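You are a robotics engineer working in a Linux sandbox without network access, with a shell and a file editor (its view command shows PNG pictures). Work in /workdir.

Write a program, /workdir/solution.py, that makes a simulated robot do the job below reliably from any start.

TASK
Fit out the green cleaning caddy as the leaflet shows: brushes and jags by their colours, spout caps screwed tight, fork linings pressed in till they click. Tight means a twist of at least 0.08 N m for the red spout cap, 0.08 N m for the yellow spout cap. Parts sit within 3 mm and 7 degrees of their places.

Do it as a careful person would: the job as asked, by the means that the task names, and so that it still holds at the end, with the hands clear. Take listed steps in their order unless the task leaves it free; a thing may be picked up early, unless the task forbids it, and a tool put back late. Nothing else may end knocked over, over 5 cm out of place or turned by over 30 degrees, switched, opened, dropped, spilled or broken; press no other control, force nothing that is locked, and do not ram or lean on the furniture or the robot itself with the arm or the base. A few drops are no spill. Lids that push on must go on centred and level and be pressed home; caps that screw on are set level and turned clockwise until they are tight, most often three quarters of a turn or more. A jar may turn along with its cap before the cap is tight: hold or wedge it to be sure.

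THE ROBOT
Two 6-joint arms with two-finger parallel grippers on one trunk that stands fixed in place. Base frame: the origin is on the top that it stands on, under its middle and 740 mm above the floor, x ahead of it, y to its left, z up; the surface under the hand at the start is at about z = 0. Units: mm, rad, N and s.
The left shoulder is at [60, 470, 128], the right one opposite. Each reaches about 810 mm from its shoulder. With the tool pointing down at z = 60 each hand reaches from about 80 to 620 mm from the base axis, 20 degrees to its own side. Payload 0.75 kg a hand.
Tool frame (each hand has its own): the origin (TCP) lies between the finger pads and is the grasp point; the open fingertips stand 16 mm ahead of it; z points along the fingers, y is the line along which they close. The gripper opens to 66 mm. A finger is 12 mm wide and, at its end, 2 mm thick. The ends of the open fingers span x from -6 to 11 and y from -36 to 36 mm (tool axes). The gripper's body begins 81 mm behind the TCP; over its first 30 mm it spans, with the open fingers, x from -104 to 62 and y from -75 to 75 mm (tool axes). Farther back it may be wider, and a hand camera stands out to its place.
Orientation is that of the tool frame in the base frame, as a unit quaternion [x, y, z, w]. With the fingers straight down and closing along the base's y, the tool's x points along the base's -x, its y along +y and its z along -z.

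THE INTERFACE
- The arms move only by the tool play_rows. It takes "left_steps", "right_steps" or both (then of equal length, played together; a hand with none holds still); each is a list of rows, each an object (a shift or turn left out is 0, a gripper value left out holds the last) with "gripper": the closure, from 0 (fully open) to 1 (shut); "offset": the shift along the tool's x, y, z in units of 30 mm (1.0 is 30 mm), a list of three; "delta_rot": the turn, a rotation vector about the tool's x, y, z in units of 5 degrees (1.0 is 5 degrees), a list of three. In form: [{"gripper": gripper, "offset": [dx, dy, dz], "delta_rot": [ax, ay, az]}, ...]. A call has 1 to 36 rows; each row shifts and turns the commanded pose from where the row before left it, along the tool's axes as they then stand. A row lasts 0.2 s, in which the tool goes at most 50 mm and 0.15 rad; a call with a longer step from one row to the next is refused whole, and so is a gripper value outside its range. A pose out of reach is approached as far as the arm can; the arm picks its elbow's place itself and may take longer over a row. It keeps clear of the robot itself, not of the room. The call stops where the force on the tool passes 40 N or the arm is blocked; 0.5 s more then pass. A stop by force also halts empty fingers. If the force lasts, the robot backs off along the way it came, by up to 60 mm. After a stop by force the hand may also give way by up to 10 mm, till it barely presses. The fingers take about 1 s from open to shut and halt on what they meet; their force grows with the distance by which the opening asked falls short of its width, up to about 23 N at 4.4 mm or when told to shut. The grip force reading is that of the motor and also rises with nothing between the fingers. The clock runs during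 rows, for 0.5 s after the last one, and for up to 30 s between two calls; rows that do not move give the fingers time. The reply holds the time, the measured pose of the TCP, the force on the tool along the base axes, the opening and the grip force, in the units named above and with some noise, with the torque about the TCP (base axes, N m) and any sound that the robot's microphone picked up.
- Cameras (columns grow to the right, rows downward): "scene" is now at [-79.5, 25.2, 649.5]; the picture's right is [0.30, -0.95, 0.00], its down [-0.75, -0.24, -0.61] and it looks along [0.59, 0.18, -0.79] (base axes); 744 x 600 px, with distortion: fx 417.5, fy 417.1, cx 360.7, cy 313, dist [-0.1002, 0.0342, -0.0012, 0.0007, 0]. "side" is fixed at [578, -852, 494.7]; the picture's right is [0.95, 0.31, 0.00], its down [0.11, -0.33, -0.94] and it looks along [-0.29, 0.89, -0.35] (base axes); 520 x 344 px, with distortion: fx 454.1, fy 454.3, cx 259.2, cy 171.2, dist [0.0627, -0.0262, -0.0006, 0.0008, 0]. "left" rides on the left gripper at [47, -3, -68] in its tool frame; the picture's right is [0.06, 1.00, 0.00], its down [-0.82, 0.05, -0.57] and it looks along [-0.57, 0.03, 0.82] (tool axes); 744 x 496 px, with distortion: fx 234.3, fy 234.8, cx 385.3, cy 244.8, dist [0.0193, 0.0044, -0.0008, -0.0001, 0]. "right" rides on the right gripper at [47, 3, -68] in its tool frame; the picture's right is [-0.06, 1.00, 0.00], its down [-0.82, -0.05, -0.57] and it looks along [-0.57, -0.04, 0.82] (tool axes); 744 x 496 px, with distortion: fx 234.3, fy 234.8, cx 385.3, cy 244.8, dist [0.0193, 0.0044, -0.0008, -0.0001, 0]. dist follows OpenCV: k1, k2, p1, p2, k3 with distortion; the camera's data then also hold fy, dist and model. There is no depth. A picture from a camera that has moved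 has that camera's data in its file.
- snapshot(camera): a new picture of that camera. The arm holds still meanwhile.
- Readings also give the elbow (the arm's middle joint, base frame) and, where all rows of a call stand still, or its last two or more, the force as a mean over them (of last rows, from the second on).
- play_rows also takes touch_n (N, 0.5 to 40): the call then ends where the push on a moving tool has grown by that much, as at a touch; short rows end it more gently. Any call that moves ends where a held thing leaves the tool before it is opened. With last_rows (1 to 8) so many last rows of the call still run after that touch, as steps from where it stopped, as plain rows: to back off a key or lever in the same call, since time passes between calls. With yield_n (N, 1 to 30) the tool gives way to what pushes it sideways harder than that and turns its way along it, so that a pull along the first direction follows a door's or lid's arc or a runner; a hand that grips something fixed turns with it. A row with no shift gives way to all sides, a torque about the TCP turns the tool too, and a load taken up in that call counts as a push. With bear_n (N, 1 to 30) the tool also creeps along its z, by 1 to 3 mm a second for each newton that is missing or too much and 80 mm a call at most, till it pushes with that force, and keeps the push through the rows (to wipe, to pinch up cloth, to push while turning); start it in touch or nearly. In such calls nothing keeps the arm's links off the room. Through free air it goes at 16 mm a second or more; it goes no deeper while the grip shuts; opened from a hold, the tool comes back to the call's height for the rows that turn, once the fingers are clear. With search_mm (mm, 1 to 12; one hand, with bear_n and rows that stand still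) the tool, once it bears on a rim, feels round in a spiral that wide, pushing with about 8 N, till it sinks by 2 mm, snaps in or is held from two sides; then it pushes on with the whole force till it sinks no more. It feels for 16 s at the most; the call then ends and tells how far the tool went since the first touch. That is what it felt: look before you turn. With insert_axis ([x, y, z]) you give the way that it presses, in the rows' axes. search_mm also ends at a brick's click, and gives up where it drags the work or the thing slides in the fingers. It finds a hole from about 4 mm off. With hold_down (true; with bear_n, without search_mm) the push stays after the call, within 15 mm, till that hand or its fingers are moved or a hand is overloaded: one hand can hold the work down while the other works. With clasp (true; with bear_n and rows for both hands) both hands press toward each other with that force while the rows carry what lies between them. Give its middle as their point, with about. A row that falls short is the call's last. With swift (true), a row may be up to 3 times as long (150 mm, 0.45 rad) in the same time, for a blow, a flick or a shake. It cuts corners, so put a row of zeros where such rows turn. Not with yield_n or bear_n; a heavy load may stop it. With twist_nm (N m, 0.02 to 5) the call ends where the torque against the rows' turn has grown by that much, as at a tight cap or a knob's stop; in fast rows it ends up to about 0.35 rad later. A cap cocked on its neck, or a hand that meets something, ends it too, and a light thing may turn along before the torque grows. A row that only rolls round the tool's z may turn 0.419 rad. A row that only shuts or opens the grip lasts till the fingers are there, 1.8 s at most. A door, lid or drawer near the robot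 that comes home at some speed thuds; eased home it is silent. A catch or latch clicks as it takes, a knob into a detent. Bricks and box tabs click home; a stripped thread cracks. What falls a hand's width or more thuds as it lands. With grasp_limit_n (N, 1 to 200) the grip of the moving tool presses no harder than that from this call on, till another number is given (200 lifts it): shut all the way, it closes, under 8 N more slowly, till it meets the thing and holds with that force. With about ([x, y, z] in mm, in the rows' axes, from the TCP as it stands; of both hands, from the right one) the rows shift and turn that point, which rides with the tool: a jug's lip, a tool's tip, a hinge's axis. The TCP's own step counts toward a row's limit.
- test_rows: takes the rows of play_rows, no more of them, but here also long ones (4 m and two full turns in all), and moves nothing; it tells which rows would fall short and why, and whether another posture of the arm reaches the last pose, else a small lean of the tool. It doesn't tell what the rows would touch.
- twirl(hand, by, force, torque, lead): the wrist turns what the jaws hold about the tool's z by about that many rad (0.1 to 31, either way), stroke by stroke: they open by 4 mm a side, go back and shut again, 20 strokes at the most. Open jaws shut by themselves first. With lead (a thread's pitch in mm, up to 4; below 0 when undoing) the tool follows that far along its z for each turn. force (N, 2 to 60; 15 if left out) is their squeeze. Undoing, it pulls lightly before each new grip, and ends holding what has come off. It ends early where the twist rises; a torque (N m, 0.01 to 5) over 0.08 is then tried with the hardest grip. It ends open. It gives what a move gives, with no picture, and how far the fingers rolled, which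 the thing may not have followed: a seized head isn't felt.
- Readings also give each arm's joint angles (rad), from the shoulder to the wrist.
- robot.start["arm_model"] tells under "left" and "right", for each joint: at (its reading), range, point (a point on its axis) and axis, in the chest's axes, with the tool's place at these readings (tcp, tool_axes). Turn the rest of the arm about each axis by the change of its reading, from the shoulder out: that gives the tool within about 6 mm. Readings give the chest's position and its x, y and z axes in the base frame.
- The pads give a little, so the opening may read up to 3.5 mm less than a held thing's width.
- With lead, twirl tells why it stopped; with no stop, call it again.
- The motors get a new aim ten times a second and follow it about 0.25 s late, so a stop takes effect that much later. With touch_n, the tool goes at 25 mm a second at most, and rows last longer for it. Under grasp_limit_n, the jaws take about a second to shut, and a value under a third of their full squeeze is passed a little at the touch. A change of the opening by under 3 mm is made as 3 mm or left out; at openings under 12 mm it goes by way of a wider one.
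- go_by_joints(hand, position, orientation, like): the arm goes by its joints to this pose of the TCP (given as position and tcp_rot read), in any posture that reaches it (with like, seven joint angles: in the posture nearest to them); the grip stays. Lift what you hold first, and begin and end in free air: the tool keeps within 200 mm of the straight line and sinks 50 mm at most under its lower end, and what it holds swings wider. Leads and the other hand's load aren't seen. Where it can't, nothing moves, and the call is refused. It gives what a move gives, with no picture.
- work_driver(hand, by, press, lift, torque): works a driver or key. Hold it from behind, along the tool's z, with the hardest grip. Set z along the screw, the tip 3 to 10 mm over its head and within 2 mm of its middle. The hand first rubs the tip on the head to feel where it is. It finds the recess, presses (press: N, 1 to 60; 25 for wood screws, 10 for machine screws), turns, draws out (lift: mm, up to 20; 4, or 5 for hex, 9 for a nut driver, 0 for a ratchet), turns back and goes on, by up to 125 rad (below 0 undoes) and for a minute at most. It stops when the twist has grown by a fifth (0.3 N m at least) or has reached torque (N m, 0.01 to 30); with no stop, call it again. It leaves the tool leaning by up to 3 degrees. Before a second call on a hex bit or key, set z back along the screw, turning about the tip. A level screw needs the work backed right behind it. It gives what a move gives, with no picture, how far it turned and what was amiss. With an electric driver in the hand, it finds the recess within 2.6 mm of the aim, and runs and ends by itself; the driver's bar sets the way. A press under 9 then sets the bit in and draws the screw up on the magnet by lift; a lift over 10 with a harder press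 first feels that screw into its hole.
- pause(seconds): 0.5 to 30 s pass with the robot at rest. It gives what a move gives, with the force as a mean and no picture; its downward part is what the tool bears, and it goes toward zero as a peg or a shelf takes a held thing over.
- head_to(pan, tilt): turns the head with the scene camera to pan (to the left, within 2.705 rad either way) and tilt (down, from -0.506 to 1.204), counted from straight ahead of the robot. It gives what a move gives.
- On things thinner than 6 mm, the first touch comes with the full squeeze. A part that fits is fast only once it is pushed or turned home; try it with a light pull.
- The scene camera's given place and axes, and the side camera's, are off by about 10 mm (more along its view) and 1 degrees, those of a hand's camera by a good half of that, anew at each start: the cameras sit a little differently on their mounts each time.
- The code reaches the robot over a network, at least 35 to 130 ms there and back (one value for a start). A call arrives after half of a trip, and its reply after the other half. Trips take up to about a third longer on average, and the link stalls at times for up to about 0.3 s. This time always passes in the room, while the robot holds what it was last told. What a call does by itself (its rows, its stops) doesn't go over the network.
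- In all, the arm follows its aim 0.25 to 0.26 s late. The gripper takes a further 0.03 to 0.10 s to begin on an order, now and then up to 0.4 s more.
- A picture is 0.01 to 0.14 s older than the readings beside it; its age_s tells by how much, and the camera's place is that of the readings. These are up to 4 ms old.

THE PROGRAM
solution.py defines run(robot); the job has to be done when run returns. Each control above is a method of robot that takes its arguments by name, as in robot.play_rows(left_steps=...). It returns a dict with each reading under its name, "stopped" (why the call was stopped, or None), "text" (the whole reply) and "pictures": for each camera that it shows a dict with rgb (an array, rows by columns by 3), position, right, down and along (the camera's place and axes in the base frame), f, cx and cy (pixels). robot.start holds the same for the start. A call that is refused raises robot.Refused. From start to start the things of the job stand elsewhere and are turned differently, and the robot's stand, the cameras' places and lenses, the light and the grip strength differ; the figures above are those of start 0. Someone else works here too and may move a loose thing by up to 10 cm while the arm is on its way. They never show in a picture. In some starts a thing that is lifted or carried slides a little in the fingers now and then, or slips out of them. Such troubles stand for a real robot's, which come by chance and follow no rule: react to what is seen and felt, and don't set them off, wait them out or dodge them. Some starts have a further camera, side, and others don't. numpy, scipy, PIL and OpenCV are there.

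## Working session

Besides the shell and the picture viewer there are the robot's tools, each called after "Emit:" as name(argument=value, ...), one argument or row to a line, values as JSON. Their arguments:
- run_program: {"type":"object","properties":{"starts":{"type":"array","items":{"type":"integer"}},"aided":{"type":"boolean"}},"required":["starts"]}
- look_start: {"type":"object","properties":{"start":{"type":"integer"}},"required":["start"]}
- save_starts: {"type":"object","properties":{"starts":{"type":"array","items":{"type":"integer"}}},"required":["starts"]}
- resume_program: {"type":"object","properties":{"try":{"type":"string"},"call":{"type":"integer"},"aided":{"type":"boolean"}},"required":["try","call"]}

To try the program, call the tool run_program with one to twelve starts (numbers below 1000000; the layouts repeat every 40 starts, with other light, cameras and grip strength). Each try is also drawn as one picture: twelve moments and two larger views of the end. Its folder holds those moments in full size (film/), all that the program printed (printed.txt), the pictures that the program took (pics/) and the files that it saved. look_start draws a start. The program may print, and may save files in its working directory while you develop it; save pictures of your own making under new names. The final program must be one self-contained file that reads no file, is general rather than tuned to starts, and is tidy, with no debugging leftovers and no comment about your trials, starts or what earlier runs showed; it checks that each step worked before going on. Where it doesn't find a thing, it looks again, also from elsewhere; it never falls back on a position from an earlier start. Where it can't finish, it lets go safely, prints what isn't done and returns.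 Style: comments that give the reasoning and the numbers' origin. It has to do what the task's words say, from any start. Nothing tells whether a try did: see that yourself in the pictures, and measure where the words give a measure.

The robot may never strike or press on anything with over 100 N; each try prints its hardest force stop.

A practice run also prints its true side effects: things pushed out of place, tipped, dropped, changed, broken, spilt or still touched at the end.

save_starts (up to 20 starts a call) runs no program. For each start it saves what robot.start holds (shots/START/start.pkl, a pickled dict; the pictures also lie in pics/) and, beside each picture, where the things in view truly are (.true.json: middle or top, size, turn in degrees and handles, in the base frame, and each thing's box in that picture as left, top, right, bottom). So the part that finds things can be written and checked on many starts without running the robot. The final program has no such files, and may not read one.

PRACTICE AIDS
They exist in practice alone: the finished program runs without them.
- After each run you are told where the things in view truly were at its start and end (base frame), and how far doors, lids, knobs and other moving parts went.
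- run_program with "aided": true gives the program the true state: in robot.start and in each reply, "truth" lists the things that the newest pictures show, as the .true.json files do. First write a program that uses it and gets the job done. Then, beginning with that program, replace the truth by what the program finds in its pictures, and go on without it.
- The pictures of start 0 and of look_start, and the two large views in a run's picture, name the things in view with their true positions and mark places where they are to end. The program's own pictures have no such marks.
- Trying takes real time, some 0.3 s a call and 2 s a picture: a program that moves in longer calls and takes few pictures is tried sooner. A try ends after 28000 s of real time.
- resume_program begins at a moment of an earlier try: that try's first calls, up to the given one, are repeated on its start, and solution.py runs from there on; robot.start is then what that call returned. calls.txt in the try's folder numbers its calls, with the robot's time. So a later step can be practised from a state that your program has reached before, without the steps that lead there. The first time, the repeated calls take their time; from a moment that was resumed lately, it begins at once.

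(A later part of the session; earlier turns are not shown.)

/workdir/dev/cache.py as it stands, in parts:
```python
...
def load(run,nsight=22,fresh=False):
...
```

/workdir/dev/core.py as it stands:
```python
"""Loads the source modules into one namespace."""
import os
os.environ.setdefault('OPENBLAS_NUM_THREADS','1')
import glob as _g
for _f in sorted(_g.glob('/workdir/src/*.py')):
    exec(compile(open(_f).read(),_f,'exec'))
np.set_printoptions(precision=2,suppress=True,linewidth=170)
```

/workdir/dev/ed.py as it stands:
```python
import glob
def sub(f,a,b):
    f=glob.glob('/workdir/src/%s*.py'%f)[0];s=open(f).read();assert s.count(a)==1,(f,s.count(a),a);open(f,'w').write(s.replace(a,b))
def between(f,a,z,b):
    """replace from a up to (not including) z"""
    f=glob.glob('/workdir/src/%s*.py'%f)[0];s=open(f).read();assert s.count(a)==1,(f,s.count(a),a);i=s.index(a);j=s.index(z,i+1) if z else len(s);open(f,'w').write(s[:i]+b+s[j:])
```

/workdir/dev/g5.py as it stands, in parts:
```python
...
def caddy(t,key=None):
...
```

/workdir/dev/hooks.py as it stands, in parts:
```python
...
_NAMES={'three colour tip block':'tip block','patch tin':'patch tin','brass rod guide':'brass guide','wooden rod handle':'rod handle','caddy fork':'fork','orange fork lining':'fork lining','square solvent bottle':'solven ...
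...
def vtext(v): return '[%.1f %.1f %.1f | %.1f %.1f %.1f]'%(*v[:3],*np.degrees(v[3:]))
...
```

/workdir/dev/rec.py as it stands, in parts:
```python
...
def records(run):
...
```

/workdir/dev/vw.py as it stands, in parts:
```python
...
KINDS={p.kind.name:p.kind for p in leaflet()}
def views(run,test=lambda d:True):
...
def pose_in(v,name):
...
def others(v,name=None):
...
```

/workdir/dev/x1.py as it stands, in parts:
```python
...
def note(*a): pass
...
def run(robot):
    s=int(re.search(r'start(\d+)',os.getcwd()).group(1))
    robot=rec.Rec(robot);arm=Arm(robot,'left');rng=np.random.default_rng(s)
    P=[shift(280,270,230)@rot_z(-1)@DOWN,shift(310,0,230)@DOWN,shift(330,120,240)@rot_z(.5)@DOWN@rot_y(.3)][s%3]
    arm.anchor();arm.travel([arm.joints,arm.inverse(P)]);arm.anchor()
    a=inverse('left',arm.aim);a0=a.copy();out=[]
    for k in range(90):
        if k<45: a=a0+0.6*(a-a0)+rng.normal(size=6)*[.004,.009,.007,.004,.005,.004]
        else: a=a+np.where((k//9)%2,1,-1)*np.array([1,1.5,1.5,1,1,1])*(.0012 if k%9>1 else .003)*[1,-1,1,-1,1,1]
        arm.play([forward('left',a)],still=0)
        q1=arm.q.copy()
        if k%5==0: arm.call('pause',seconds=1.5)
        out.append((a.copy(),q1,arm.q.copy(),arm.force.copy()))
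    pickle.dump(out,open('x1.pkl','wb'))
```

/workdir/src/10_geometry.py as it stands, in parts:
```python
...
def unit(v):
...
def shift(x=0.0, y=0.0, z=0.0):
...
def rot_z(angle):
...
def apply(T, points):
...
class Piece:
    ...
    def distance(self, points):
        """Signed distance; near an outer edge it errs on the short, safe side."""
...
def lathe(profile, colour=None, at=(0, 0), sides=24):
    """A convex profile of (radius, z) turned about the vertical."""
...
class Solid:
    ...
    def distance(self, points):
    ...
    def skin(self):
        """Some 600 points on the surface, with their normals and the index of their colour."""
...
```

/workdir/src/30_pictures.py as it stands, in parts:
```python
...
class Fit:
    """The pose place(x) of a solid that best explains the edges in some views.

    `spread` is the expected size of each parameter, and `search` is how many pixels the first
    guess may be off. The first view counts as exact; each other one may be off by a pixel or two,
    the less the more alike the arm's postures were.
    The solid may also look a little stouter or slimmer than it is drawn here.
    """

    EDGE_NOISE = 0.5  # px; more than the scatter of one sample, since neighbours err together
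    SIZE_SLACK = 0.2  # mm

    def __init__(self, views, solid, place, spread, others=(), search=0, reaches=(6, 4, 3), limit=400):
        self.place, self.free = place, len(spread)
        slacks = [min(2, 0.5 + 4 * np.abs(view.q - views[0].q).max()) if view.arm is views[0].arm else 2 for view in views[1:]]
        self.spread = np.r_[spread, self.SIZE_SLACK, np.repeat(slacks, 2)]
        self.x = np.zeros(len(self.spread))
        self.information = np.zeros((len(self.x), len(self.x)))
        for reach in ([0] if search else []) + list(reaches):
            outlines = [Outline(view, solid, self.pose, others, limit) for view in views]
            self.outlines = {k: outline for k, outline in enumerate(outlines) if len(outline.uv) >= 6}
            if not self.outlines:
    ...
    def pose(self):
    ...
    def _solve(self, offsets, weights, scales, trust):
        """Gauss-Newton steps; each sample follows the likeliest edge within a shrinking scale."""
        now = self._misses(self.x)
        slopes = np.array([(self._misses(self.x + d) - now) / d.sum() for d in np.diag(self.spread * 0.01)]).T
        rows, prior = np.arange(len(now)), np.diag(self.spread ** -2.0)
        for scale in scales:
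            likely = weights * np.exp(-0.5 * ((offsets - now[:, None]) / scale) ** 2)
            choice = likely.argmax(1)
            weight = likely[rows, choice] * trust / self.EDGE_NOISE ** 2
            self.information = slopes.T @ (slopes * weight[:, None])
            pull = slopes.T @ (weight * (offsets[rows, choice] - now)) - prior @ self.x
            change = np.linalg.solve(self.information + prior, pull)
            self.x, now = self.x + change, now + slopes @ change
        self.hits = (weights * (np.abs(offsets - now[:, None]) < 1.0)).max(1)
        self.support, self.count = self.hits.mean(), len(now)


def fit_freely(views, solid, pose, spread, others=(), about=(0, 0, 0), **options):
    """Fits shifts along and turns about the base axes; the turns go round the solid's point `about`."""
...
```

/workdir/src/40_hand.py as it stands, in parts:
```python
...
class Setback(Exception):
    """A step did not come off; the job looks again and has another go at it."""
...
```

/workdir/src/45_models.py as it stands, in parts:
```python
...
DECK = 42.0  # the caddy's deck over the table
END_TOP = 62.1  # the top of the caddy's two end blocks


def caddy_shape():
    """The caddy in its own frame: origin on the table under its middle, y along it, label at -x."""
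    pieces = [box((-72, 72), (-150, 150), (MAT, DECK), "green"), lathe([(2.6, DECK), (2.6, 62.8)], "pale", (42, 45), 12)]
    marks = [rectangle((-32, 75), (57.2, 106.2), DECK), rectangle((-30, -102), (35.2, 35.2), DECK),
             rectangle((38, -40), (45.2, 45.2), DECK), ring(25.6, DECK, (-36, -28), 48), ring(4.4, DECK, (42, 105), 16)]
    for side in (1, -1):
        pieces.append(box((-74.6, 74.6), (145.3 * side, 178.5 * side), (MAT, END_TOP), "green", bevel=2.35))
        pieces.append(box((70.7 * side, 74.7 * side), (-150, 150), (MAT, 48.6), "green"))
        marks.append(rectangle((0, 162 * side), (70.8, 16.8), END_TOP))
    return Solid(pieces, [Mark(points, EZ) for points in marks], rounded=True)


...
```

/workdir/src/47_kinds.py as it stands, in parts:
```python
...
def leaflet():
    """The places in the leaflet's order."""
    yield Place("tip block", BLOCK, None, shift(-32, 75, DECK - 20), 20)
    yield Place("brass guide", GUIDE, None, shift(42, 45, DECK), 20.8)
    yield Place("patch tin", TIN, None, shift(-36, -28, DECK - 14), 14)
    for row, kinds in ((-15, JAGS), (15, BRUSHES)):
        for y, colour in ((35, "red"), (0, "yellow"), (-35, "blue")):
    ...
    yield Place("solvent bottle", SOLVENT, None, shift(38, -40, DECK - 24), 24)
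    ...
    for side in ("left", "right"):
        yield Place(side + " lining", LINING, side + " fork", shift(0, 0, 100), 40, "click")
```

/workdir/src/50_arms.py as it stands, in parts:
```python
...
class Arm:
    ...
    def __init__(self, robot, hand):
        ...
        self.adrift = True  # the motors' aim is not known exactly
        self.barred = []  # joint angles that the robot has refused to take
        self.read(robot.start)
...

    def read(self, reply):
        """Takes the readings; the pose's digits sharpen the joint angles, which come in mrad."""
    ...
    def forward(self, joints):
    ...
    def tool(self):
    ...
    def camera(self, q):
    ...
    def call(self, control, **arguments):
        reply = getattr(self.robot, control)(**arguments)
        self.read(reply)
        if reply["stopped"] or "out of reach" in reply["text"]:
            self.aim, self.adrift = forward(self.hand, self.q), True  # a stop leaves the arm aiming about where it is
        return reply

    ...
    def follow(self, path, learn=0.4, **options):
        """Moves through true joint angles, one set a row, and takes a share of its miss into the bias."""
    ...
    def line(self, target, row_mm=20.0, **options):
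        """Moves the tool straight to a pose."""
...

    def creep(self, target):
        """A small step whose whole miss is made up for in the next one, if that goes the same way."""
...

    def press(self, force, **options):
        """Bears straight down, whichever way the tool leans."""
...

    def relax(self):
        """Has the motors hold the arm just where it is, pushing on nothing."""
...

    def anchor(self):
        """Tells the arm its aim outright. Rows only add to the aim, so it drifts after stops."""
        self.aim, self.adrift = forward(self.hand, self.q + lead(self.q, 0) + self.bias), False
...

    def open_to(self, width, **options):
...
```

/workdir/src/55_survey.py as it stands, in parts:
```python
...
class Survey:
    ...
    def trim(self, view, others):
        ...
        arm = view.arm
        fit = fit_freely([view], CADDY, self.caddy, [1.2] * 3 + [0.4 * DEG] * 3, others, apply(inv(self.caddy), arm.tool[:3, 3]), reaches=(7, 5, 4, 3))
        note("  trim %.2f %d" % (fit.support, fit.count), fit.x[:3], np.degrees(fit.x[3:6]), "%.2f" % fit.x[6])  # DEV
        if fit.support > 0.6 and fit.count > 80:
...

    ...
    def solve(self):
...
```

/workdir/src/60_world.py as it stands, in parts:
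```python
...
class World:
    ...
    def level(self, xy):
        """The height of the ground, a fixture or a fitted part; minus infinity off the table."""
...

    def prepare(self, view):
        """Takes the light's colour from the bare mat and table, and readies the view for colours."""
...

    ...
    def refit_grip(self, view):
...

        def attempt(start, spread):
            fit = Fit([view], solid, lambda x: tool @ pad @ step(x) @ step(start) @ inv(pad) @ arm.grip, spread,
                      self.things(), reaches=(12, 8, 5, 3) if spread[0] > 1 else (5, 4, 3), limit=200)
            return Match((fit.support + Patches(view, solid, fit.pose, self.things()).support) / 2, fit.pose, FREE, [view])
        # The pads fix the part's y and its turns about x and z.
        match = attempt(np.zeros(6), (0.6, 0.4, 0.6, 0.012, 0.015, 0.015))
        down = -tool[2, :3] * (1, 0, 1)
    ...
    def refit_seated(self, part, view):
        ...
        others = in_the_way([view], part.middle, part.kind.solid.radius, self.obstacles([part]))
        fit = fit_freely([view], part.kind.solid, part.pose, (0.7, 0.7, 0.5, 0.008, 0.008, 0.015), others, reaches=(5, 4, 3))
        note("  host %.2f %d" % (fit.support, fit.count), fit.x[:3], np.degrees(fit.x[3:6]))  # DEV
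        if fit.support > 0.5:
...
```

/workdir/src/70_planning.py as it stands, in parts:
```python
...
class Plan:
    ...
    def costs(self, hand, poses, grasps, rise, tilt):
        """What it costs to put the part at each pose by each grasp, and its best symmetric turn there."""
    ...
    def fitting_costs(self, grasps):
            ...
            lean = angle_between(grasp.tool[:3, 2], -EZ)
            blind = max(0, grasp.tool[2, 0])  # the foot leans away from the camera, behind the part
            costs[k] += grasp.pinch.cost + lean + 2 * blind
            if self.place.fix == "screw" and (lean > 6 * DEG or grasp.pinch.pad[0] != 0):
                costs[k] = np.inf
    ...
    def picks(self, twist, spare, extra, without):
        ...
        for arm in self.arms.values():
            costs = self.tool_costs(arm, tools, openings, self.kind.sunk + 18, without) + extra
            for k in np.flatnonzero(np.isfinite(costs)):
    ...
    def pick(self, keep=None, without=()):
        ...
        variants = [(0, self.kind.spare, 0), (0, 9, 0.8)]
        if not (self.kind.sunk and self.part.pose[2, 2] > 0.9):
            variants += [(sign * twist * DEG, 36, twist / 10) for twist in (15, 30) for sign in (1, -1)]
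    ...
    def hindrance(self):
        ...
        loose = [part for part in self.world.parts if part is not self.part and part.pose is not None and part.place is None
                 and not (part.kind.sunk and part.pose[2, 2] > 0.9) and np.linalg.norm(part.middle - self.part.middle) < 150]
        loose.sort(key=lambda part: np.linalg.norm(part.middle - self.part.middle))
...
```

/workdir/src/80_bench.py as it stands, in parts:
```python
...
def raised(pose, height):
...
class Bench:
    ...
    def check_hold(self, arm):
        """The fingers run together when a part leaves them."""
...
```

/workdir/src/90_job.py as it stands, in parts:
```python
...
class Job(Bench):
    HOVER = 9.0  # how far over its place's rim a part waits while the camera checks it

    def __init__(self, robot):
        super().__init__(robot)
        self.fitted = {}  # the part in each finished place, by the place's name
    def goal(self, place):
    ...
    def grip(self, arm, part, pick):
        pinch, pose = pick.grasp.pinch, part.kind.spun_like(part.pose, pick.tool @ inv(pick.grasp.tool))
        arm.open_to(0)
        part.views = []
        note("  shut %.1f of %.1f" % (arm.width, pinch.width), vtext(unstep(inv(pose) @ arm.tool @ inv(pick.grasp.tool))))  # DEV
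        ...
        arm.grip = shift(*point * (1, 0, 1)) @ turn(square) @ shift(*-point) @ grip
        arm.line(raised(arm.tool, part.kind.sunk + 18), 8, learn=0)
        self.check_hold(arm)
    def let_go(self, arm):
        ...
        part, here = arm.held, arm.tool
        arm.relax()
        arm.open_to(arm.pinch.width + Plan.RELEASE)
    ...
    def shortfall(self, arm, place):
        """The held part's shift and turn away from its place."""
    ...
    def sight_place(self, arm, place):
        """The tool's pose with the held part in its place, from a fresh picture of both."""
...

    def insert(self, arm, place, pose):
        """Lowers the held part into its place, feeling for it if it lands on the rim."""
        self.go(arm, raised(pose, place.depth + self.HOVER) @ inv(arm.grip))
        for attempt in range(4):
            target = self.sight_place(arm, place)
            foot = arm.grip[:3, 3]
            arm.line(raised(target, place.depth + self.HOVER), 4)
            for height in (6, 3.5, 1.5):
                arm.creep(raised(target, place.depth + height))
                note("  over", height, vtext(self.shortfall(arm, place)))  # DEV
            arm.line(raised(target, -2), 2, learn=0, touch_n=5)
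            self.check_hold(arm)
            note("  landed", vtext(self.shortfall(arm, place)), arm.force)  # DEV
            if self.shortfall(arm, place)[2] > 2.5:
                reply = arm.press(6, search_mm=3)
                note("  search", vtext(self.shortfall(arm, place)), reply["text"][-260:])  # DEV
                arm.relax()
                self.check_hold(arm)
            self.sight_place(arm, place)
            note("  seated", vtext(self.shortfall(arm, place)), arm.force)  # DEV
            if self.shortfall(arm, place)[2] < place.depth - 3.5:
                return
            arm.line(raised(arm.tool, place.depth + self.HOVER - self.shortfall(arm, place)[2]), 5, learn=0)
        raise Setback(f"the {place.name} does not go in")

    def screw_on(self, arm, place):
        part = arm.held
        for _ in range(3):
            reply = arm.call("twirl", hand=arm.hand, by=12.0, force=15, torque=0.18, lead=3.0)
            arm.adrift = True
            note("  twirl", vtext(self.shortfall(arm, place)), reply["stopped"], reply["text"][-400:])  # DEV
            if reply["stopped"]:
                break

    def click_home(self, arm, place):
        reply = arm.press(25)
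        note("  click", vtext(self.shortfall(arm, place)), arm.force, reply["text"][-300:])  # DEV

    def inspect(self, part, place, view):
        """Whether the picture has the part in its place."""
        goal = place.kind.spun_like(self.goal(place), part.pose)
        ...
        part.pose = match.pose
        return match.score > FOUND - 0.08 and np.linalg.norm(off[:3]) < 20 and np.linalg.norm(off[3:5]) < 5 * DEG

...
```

View /workdir/pics/a.png

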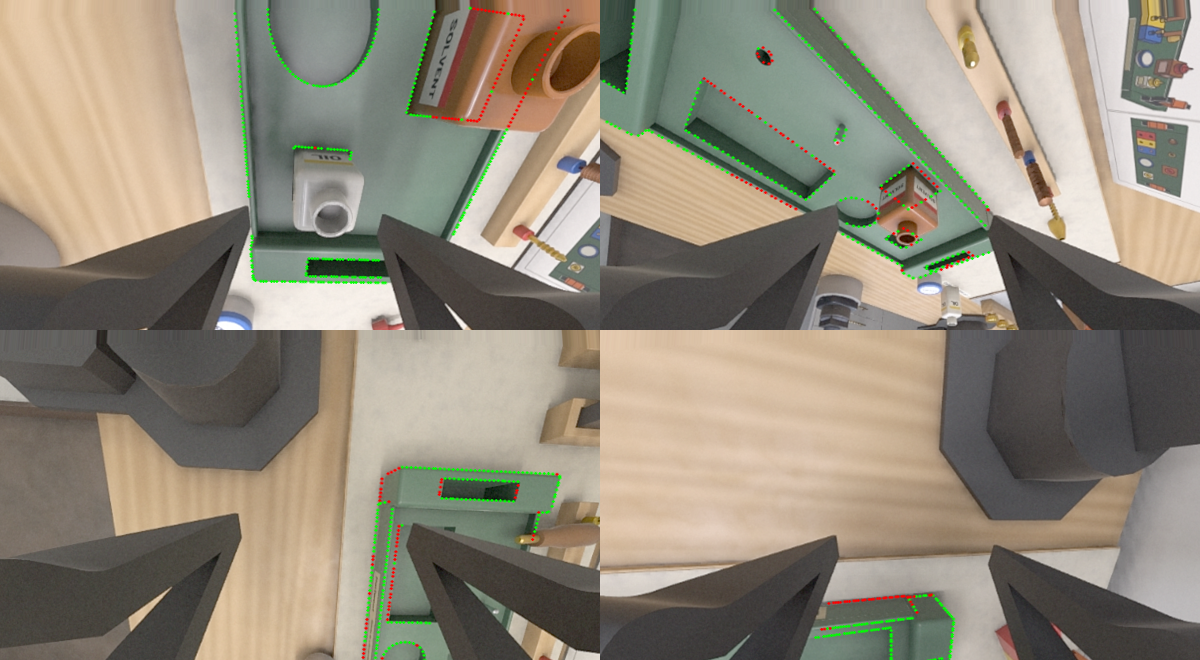

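```bash
cd /workdir/dev && python3 - <<'E'
from ed import *
sub('45','lathe([(2.6, DECK), (2.6, 62.8)], "pale", (42, 45), 12)','lathe([(2.7, DECK), (2.7, PIN_TOP)], "pale", (42, 45), 12)')
sub('45',"END_TOP = 62.1  # the top of the caddy's two end blocks\n","END_TOP, PIN_TOP = 62.1, 62.5  # the tops of the caddy's two end blocks and of the guide's pin\n")
sub('45','box((-74.6, 74.6), (145.3 * side, 178.5 * side), (MAT, END_TOP), "green", bevel=2.35)','box((-74.6, 74.6), (145.2 * side, 178.6 * side), (MAT, END_TOP), "green", bevel=2.5)')
sub('45','box((70.7 * side, 74.7 * side), (-150, 150), (MAT, 48.6), "green")','box((71.7 * side, 74.9 * side), (-150, 150), (MAT, 48.9), "green")')
sub('47','shift(42, 45, DECK), 20.8)','shift(42, 45, DECK), PIN_TOP - DECK)')
E
cat > g6.py <<'E'
from vw import *
R={}
for run in '0 4 9 5 15 20 31 32 37'.split():
    for v in views('012_start'+run):
        v.tool=v.tool@inv(v.trim);v.camera=v.tool@v.mount;O=others(v)
        for sl in(.2,.001):
            Fit.SIZE_SLACK=sl
            fit=fit_freely([v],CADDY,v.caddy,[1.2]*3+[.4*DEG]*3,O,apply(inv(v.caddy),v.tool[:3,3]),reaches=(7,5,4,3))
            if fit.count>80: R.setdefault(sl,[]).append((int(run),v.k,v.hand=='left',fit.support,fit.count,*fit.x[:3],*np.degrees(fit.x[3:6]),fit.x[6],np.linalg.norm(v.eye-v.caddy[:3,3])))
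for sl,r in R.items():
    r=np.array(r);print(sl,len(r),'sup',np.percentile(r[:,3],[5,25,50]),'rms',np.sqrt((r[:,5:12]**2).mean(0)),'p95',np.percentile(np.abs(r[:,5:8]),95,axis=0))
r=np.array(R[.001]);print(r[np.argsort(-np.linalg.norm(r[:,5:8],axis=1))[:14]])
E
python3 g6.py
```

```text
0.2 250 sup [0.63 0.76 0.84] rms [1.21 0.79 1.26 0.3  0.35 0.2  0.35] p95 [2.8  1.61 2.63]
0.001 251 sup [0.63 0.75 0.84] rms [1.29 0.97 1.66 0.32 0.44 0.21 0.  ] p95 [3.12 2.01 3.72]
[[ 31.   205.     1.     0.79  91.     2.92   0.03  -9.86   0.11  -2.54   0.21  -0.   195.29]
 [ 37.   190.     1.     0.67 173.     1.83   0.78  -8.78  -2.37   0.85  -0.44  -0.   235.05]
 [ 37.   328.     1.     0.57 132.    -1.11   6.54   4.56   0.16  -0.14   0.25   0.   430.36]
 [  5.   192.     0.     0.76 235.     0.21   3.84  -6.85   0.32  -0.23  -0.36  -0.   423.71]
 [ 37.   260.     0.     0.56 323.    -5.2   -0.83   2.04  -0.1    0.22  -0.54   0.   491.61]
 [ 37.   131.     1.     0.81 399.     2.32   1.22   4.86   0.54  -0.21  -0.29  -0.   345.85]
 [ 15.   145.     1.     0.74 400.    -2.47  -0.69   4.39   0.62   0.13   0.29   0.   368.29]
 [ 37.   375.     1.     0.69 302.     1.54   1.02  -4.48  -0.92   0.59  -0.25  -0.   268.26]
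 [ 20.   230.     1.     0.75  91.     0.19  -3.06   3.66   0.05   1.16   0.36   0.   330.78]
 [ 20.   175.     1.     0.79 387.     0.1   -2.06   4.25   0.32   0.74   0.41   0.   346.67]
 [ 15.   290.     1.     0.73 315.    -2.31   0.45   4.01  -0.1    0.38  -0.05  -0.   351.81]
 [  5.   184.     1.     0.71 400.    -4.17  -0.77  -1.76   0.2   -1.06   0.24  -0.   320.6 ]
 [ 15.   275.     0.     0.7  328.    -4.19  -0.01   1.79  -0.16   0.26  -0.54   0.   497.88]
 [ 15.   265.     0.     0.71 400.    -3.92   2.31  -0.3   -0.27  -0.25  -0.45  -0.   353.99]]
```

```bash
cd /workdir/dev && cat > g7.py <<'E'
from vw import *
import json,glob
exec(open('hooks.py').read().split('_NAMES={')[1].join(['_NAMES={','']).split('def load_truth')[0])
R={}
for run in '0 4 9 5 15 20 31 32 37'.split():
    T0=[t for f in glob.glob(f'/workdir/shots/{run}/pics/*.true.json') for t in json.load(open(f))['things']]
    TC=shift(310,190+min(t['centre'][1] for t in T0 if t['name']=='caddy fork')-425,0)
    for v in views('012_start'+run,lambda d:d['about'] and not d['held']):
        name=v.about[0];P=pose_in(v,name);K=KINDS[name]
        if P is None or np.linalg.norm(P[:3,3]-v.eye)>200: continue
        tool=v.tool@inv(v.trim);O=others(v);O2=others(v,name)+[(s,v.caddy) for s in[CADDY]+HOLDERS]
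        f0=fit_freely([v],K.solid,P,(6,6,6,.1,.1,.2),O2,K.solid.centre,reaches=(10,6,4,3))
        if f0.support<.7 or f0.count<40: continue
        rel=inv(v.camera)@f0.pose
        L=[np.array(t['centre']) for t in list(v.truth or [])+T0 if _NAMES.get(t['name'])==name]
        c=apply(TC@inv(v.caddy)@f0.pose,K.solid.centre)
        if not L or min(np.linalg.norm(c-l) for l in L)>7: continue
        true=min(L,key=lambda l:np.linalg.norm(c-l))
        for key in((0,0),(.5,.2),(1,.2),(2,.2),(4,.2),(2,.6),(2,.05),(4,.6),(8,.4)):
            v.camera=tool@v.mount;Fit.EDGE_NOISE,Fit.SIZE_SLACK=key
            if key[0]:
                fit=fit_freely([v],CADDY,v.caddy,[1.2]*3+[.4*DEG]*3,O,apply(inv(v.caddy),tool[:3,3]),reaches=(7,5,4,3))
                if fit.support>.6 and fit.count>80: v.camera=v.caddy@inv(fit.pose)@v.camera
            R.setdefault(key,[]).append(apply(TC@inv(v.caddy)@v.camera@rel,K.solid.centre)-true)
        Fit.EDGE_NOISE,Fit.SIZE_SLACK=.5,.2
for k,r in R.items(): r=np.array(r);print(k,len(r),'rms',np.sqrt((r**2).mean(0)),'mean',r.mean(0),'med',np.median(np.abs(r),0))
E
python3 g7.py
```

```text
(0, 0) 87 rms [1.26 1.11 1.84] mean [-0.16 -0.13 -0.72] med [0.82 0.63 1.31]
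(0.5, 0.2) 87 rms [1.15 1.16 1.91] mean [-0.13 -0.09 -0.57] med [0.68 0.63 1.1 ]
(1, 0.2) 87 rms [1.15 1.14 1.86] mean [-0.15 -0.06 -0.65] med [0.64 0.66 1.11]
(2, 0.2) 87 rms [1.19 1.12 1.85] mean [-0.11 -0.09 -0.67] med [0.67 0.63 1.22]
(4, 0.2) 87 rms [1.2  1.08 1.84] mean [-0.11 -0.11 -0.68] med [0.8  0.62 1.23]
(2, 0.6) 87 rms [1.16 1.11 1.87] mean [-0.12 -0.1  -0.7 ] med [0.67 0.62 1.22]
(2, 0.05) 87 rms [1.21 1.1  1.9 ] mean [-0.09 -0.08 -0.65] med [0.78 0.62 1.22]
(4, 0.6) 87 rms [1.17 1.08 1.85] mean [-0.15 -0.12 -0.71] med [0.67 0.6  1.24]
(8, 0.4) 87 rms [1.19 1.08 1.84] mean [-0.12 -0.12 -0.71] med [0.81 0.62 1.29]
```

```bash
cd /workdir && grep -n -A7 -E " click | search " runs/012_start32/log.txt | grep -vE "chest|head pan|joints allow" | cut -c1-220 | head -40; python3 - <<'E'
import sys;sys.path.insert(0,'/workdir/dev')
import rec
for run in('012_start32','012_start31'):
  for n,(name,a,r) in enumerate(rec.records(run)):
    if isinstance(r,dict) and ('click' in r['text'] or 'sound' in r['text'].lower() or 'thud' in r['text']): print(run,n,name,[k for k in a],[l for l in r['text'].split('\n') if 'click' in l or 'sound' in l.lower() or 'thud' in l],[k for k in r if 'left' not in k and 'right' not in k])
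for n,(name,a,r) in enumerate(rec.records('012_start15')):
    if name=='twirl': print(n,r['text']);break
E
```

```text
153: 213  278.1    25   click [1.9 -2.7 0.1 | -0.2 -1.1 -0.6] [-11.1   3.4  28.4] 0.133, -0.4, 0.0, 1.813, -0.014, 1.717, 0.113]
154-right_elbow: [-1.0, -477.9, 428.1]
159-heard: snap
160- 215  280.1    25   released [0.0 0.5 -0.3 | 0.2 0.1 -0.0]
--
203: 270  352.1    27   search [4.6 -2.2 -1.1 | -0.8 -1.2 -0.1] -31.4]
207-stopped in row 6 (left hand): it sank and bears again, or is held from two sides; the commanded pose is now the measured one
208- 272  353.0    27   trim 0.99 309 [ 0.17  0.44 -0.49] [ 0.01 -0.3   0.01] 0.30
209- 272  353.0    27   grip 0.58 0.56 [0.6 0.0 -0.1 | -0.1 0.1 0.2] [1.9 -0.2 -1.5 | 2.4 -9.4 0.6]
210- 272  353.0    27   host 0.47 108 [-0.03  0.22 -0.09] [0.36 0.55 1.03]
--
212: 273  355.2    28   click [4.5 -4.4 -0.9 | -3.1 -2.7 -0.4] [-6.3  6.3 21.8] ght_joint angles: [0.133, -0.4, 0.0, 1.813, -0.014, 1.717, 0.113]
213-right_elbow: [-1.0, -477.9, 428.1]
218- 275  357.1    28   released [-0.0 0.1 -0.2 | 0.1 -0.1 -0.1]
219- 278  359.3    28   trim 0.99 369 [-0.05  0.62 -0.49] [ 0.02 -0.28  0.01] 0.32
```

```bash
cd /workdir && python3 - <<'E'
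import sys;sys.path.insert(0,'/workdir/dev')
import rec,glob
for run in sorted(glob.glob('runs/012_*')):
  for n,(name,a,r) in enumerate(rec.records(run[5:])):
    if isinstance(r,dict) and ('heard' in r['text']): print(run[9:],n,name,[(k,v) for k,v in a.items() if 'steps' not in k][:2],r.get('heard'))
    if name=='twirl' and not globals().get('done'): done=1;print(n,[l for l in r['text'].split('\n') if not l.startswith(('left_','right_','chest'))],[k for k in r if not k.startswith(('left_','right_','chest'))])
E
cd dev; python3 tr3.py 012_start32 264 275
```

```text
285 ['t: 482.7', 'head pan, tilt: [0.494, 0.805]', 'fingers rolled: 9.948', 'strokes: 4', 'stopped: the grip shut on nothing'] ['stopped', 'text', 't', 'head pan, tilt', 'fingers rolled', 'strokes', 'truth', 'pictures']
start31 228 play_rows [('bear_n', 25), ('insert_axis', [0.42713394293438295, -0.028665033302645082, 0.9037338715900191])] snap
start32 213 play_rows [('bear_n', 25), ('insert_axis', [0.26107047235863934, -0.00124940424283162, 0.9653189356122017])] snap
start37 376 play_rows [('bear_n', 25), ('insert_axis', [0.05318826300455883, -0.008051926279655865, 0.9985520392857578])] snap
264 play_r 2 340.2 cmd [-5.1  3.8  9.8] read [-2.   1.6 -1.3] lead [-1.2  2.1 20. ] F [2.3, -5.7, 0.7] w 23.6  []
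265 play_r 2 341.3 cmd [ 1.9  0.8 -2. ] read [-0.2  0.3 -1.1] lead [ 0.9  2.6 19.1] F [2.1, -6.6, 1.0] w 23.6  []
266 play_r 2 342.3 cmd [ 1.1 -0.7 -5.5] read [ 0.8 -0.2 -1.6] lead [ 1.2  2.1 15.2] F [1.7, -4.5, -0.4] w 23.6  []
267 play_r 2 343.4 cmd [ 0.2 -0.3 -3.7] read [-0.1  0.2 -2.4] lead [ 1.5  1.6 14. ] F [2.3, -3.1, 0.1] w 23.6  []
269 play_r 25 346.1 cmd [  0.8  -1.6 -52.7] read [  0.3  -0.7 -11.7] lead [  2.    0.7 -27.1] F [1.3, -0.3, 2.2] w 24.3 stopped in row 9 (left hand):  ['touch_n']
270 play_r 6 352.1 cmd [0. 0. 0.] read [  4.3  -1.2 -31.6] lead [-4.3  1.2 31.6] F [0.6, -1.1, 6.4] w 24.3 stopped in row 6 (left hand):  ['bear_n', 'insert_axis', 'search_mm']
271 go_by_ 0 353.0 cmd [0. 0. 0.] read [0. 0. 0.] lead [ 1.6 -0.7 14.3] F [0.8, -3.9, 2.9] w 24.3  []
273 play_r 6 355.2 cmd [0. 0. 0.] read [ 0.2 -1.4 -0.3] lead [ 1.4  0.7 14.6] F [-6.3, 6.3, 21.8] w 24.3  ['bear_n', 'insert_axis']
274 go_by_ 0 356.1 cmd [0. 0. 0.] read [-0.2  0.3  0.2] lead [ 1.6 -0.9 14.3] F [-0.6, -0.8, 2.8] w 24.3  []
275 play_r 1 357.1 cmd [0. 0. 0.] read [ 0.1 -0.1  0.2] lead [ 1.5 -0.8 14.1] F [0.6, -3.5, -0.1] w 35.3  []
```

```bash
cd /workdir/dev && python3 - <<'E'
from ed import *
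# noise option
sub('30','''    EDGE_NOISE = 0.5  # px; more than the scatter of one sample, since neighbours err together
    SIZE_SLACK = 0.2  # mm

    def __init__(self, views, solid, place, spread, others=(), search=0, reaches=(6, 4, 3), limit=400):
        self.place, self.free = place, len(spread)''','''    SIZE_SLACK = 0.2  # mm

    def __init__(self, views, solid, place, spread, others=(), search=0, reaches=(6, 4, 3), limit=400, noise=0.5):
        self.place, self.free, self.noise = place, len(spread), noise''')
sub('30','trust / self.EDGE_NOISE ** 2','trust / self.noise ** 2')
sub('30','''    The solid may also look a little stouter or slimmer than it is drawn here.
''','''    The solid may also look a little stouter or slimmer than it is drawn here. One edge sample
    scatters by 0.3 px, but neighbours err together, so `noise` is more where the guess is good.
''')
sub('55','apply(inv(self.caddy), arm.tool[:3, 3]), reaches=(7, 5, 4, 3))','apply(inv(self.caddy), arm.tool[:3, 3]),\n                         reaches=(7, 5, 4, 3), noise=1.5)')
sub('60','if spread[0] > 1 else (5, 4, 3), limit=200)','if spread[0] > 1 else (6, 4, 3), limit=200, noise=1.0)')
sub('60','(0.6, 0.4, 0.6, 0.012, 0.015, 0.015)','(0.8, 0.3, 0.8, 0.012, 0.025, 0.015)')
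sub('60','others, reaches=(5, 4, 3))\n        note("  host','others, reaches=(5, 4, 3), noise=1.0)\n        note("  host')
sub('60','''    def prepare(self, view):''','''    def sunk(self, part):
        """How far the part has to rise to be clear of the holder, pocket or edge that it sits in."""
        points = apply(part.pose, part.kind.solid.skin[0][::4])
        return np.clip((self.level(points[:, :2]) - points[:, 2]).max(), 0, 45)

    def prepare(self, view):''')
# arm
between('50','    def creep(self, target):','    def press(','''    def dip(self, point, spot, depth, touch_n):
        """Lowers a point of the tool through a spot and so much further, truer than a plain move does.

        A joint sticks and then slips by some 5 mrad, which is a millimetre or two at the tool. So
        the waist and the elbow swing in from one side until they happen to stop right. Then they
        stay stuck, and the shoulder alone, which is about level with the tool, lowers it.
        """
        for swings_left in range(7, -1, -1):
            here = apply(self.tool, point)
            levers = np.array([apply(self.forward(self.joints + change), point) - here for change in np.eye(3, 6) / 1000]).T * 1000
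            move = np.r_[np.linalg.solve(levers, spot - here), 0, 0, 0]
            off = np.abs(move) * (np.linalg.norm(levers[:, 0]), 0, 280, 0, 0, 0) > 0.3  # 280 mm: the elbow's height
            note("    swing", move[[0, 2]] * (np.linalg.norm(levers[:, 0]), 280), "%.1f" % (here - spot)[2])  # DEV
            if not (off.any() and swings_left):
                break
            q = self.joints + move * off
            self.follow([q - 0.01 * off, q], learn=0.6, still=1)
        down = np.eye(6)[1] * (move[1] - depth / levers[2, 1])
        return self.follow(np.linspace(self.joints, self.joints + down, 7)[1:], learn=0, touch_n=touch_n)

''')
between('50','    def relax(self):','    def anchor(','')
sub('50','"""Tells the arm its aim outright. Rows only add to the aim, so it drifts after stops."""','"""Has the arm stay where it is, pushing on nothing. Rows only add to the aim, so it drifts after stops."""')
sub('50','''        self.read(reply)
        if reply["stopped"] or''','''        self.read(reply)
        self.sounds += reply.get("heard") or ""
        if reply["stopped"] or''')
sub('50','''        self.barred = []''','''        self.sounds = ""  # what the microphone has picked up during this arm's calls
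        self.barred = []''')
sub('70','''            blind = max(0, grasp.tool[2, 0])  # the foot leans away from the camera, behind the part
            costs[k] += grasp.pinch.cost + lean + 2 * blind''','''            blind = max(0, grasp.tool[2, 0])  # the foot leans away from the camera, behind the part
            blind += self.kind.solid.distance((grasp.tool @ self.arms["left"].mount)[:3, 3]) < 20  # the part covers the lens
            costs[k] += grasp.pinch.cost + lean + 2 * blind''')
sub('70','self.kind.sunk + 18, without)','self.world.sunk(self.part) + 18, without)')
sub('70','if not (self.kind.sunk and self.part.pose[2, 2] > 0.9):','if self.world.sunk(self.part) < MAT + 1:')
sub('70','and not (part.kind.sunk and part.pose[2, 2] > 0.9) and np.linalg','and self.world.sunk(part) < MAT + 1 and np.linalg')
sub('47','shift(0, 0, 100), 40, "click")','shift(0, 0, 100), 31.4, "click")')
sub('90','''        arm.open_to(0)
        part.views = []''','''        lift = self.world.sunk(part) + 18
        arm.open_to(0)
        part.views = []''')
sub('90','raised(arm.tool, part.kind.sunk + 18)','raised(arm.tool, lift)')
between('90','    def insert(self','    def inspect(','''    def insert(self, arm, place, pose):
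        """Lowers the held part into its place. Where it lands on the rim, it rises and tries a little aside."""
        self.go(arm, raised(pose, place.depth + self.HOVER) @ inv(arm.grip))
        correction, arm.sounds = np.zeros(3), ""
        for attempt, aside in enumerate(self.ASIDES):
            target = shift(*correction + aside) @ self.sight_place(arm, place)
            arm.line(raised(target, place.depth + 5), 4)
            arm.dip(arm.grip[:3, 3], apply(target, arm.grip[:3, 3]) + place.depth * EZ, 4, touch_n=5)
            note("  dipped", attempt, vtext(self.shortfall(arm, place)), arm.force)  # DEV
            if self.shortfall(arm, place)[2] < place.depth - 1.5:
                arm.line(raised(target, -2), 2, learn=0, touch_n=6)
            self.check_hold(arm)
            note("  landed", vtext(self.shortfall(arm, place)), arm.force)  # DEV
            entered = self.shortfall(arm, place)[2] < place.depth - 4
            if self.shortfall(arm, place)[2] > 1.5 and (entered or attempt and not place.kind.sockets):
                reply = arm.press(6, **{} if place.kind.sockets else {"search_mm": 3})  # a slender part would swing in the fingers
                note("  search", vtext(self.shortfall(arm, place)), reply["stopped"])  # DEV
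            if arm.adrift:
                arm.anchor()
            self.check_hold(arm)
            self.sight_place(arm, place)
            off = self.shortfall(arm, place)
            note("  seated", vtext(off), arm.force)  # DEV
            if off[2] < min(place.depth - 4, 5) and np.linalg.norm(off[3:5]) < 7 * DEG:
                return
            # One picture tells little about depth; but on the rim, the foot's height is known.
            sight = unit(self.goal(place)[:3, 3] + off[:3] - (arm.tool @ arm.mount)[:3, 3])
            if abs(off[2] - place.depth) < 3:
                correction = (correction + sight * (1, 1, 0) * (off[2] - place.depth) / min(sight[2], -0.6)) / 2
            arm.line(raised(arm.tool, place.depth + self.HOVER - off[2]), 5, learn=0)
            self.check_hold(arm)
        raise Setback(f"the {place.name} does not go in")

    def screw_on(self, arm, place):
        for _ in range(3):
            reply = arm.call("twirl", hand=arm.hand, by=12.0, force=15, torque=0.18, lead=3.0)
            arm.adrift = True
            note("  twirl", vtext(self.shortfall(arm, place)), [l for l in reply["text"].split("\\n") if not l.startswith(("left_", "right_", "chest", "head"))], reply["left_ft_torque"], arm.width)  # DEV
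            if reply["stopped"]:
                break

    def click_home(self, arm, place):
        for force in (18, 25, 30):
            if "snap" not in arm.sounds:
                arm.press(force)
                note("  click", force, vtext(self.shortfall(arm, place)), arm.force, arm.sounds)  # DEV

''')
sub('90','''camera checks it
''','''camera checks it
    # The holes leave about 0.5 mm of play, and the pictures err by about as much.
    ASIDES = [np.zeros(3)] * 2 + [radius * rot_z(2.4 * k)[:3, 0] for k, radius in enumerate(np.linspace(0.7, 1.8, 8))]
''')
sub('90','off[2] < min(place.depth - 4, 5)','off[2] < (place.depth - 4 if place.fix == "screw" else 5)')
import re,glob
for f in glob.glob('/workdir/src/*.py'):
    s=open(f).read();open(f,'w').write(s.replace('arm.relax()','arm.anchor()'))
sub('90','np.linalg.norm(off[:3]) < 20','np.linalg.norm(off[:3]) < (9 if place.fix == "screw" else 5)')
E
cat > only.json <<'E'
{"40":["block","guide","tin","jag","brush"],"44":["block","guide","tin","jag","brush"],"49":["block","guide","tin","jag","brush"],
"45":["bottle","cap"],"55":["bottle","cap"],"60":["bottle","cap"],
"71":["handle","fork","lining"],"77":["handle","fork","lining"],"72":["handle","fork","lining"]}
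E
python3 -c "
from core import *
for p in leaflet(): print(p.name,len(p.kind.grasps),end='; ')"
```

```text
tip block 224; brass guide 48; patch tin 48; red jag 48; yellow jag 48; blue jag 48; red brush 48; yellow brush 48; blue brush 47; solvent bottle 99; oil bottle 99; red cap 48; yellow cap 48; rod handle 44; left fork 47; right fork 47; left lining 72; right lining 72; 
```

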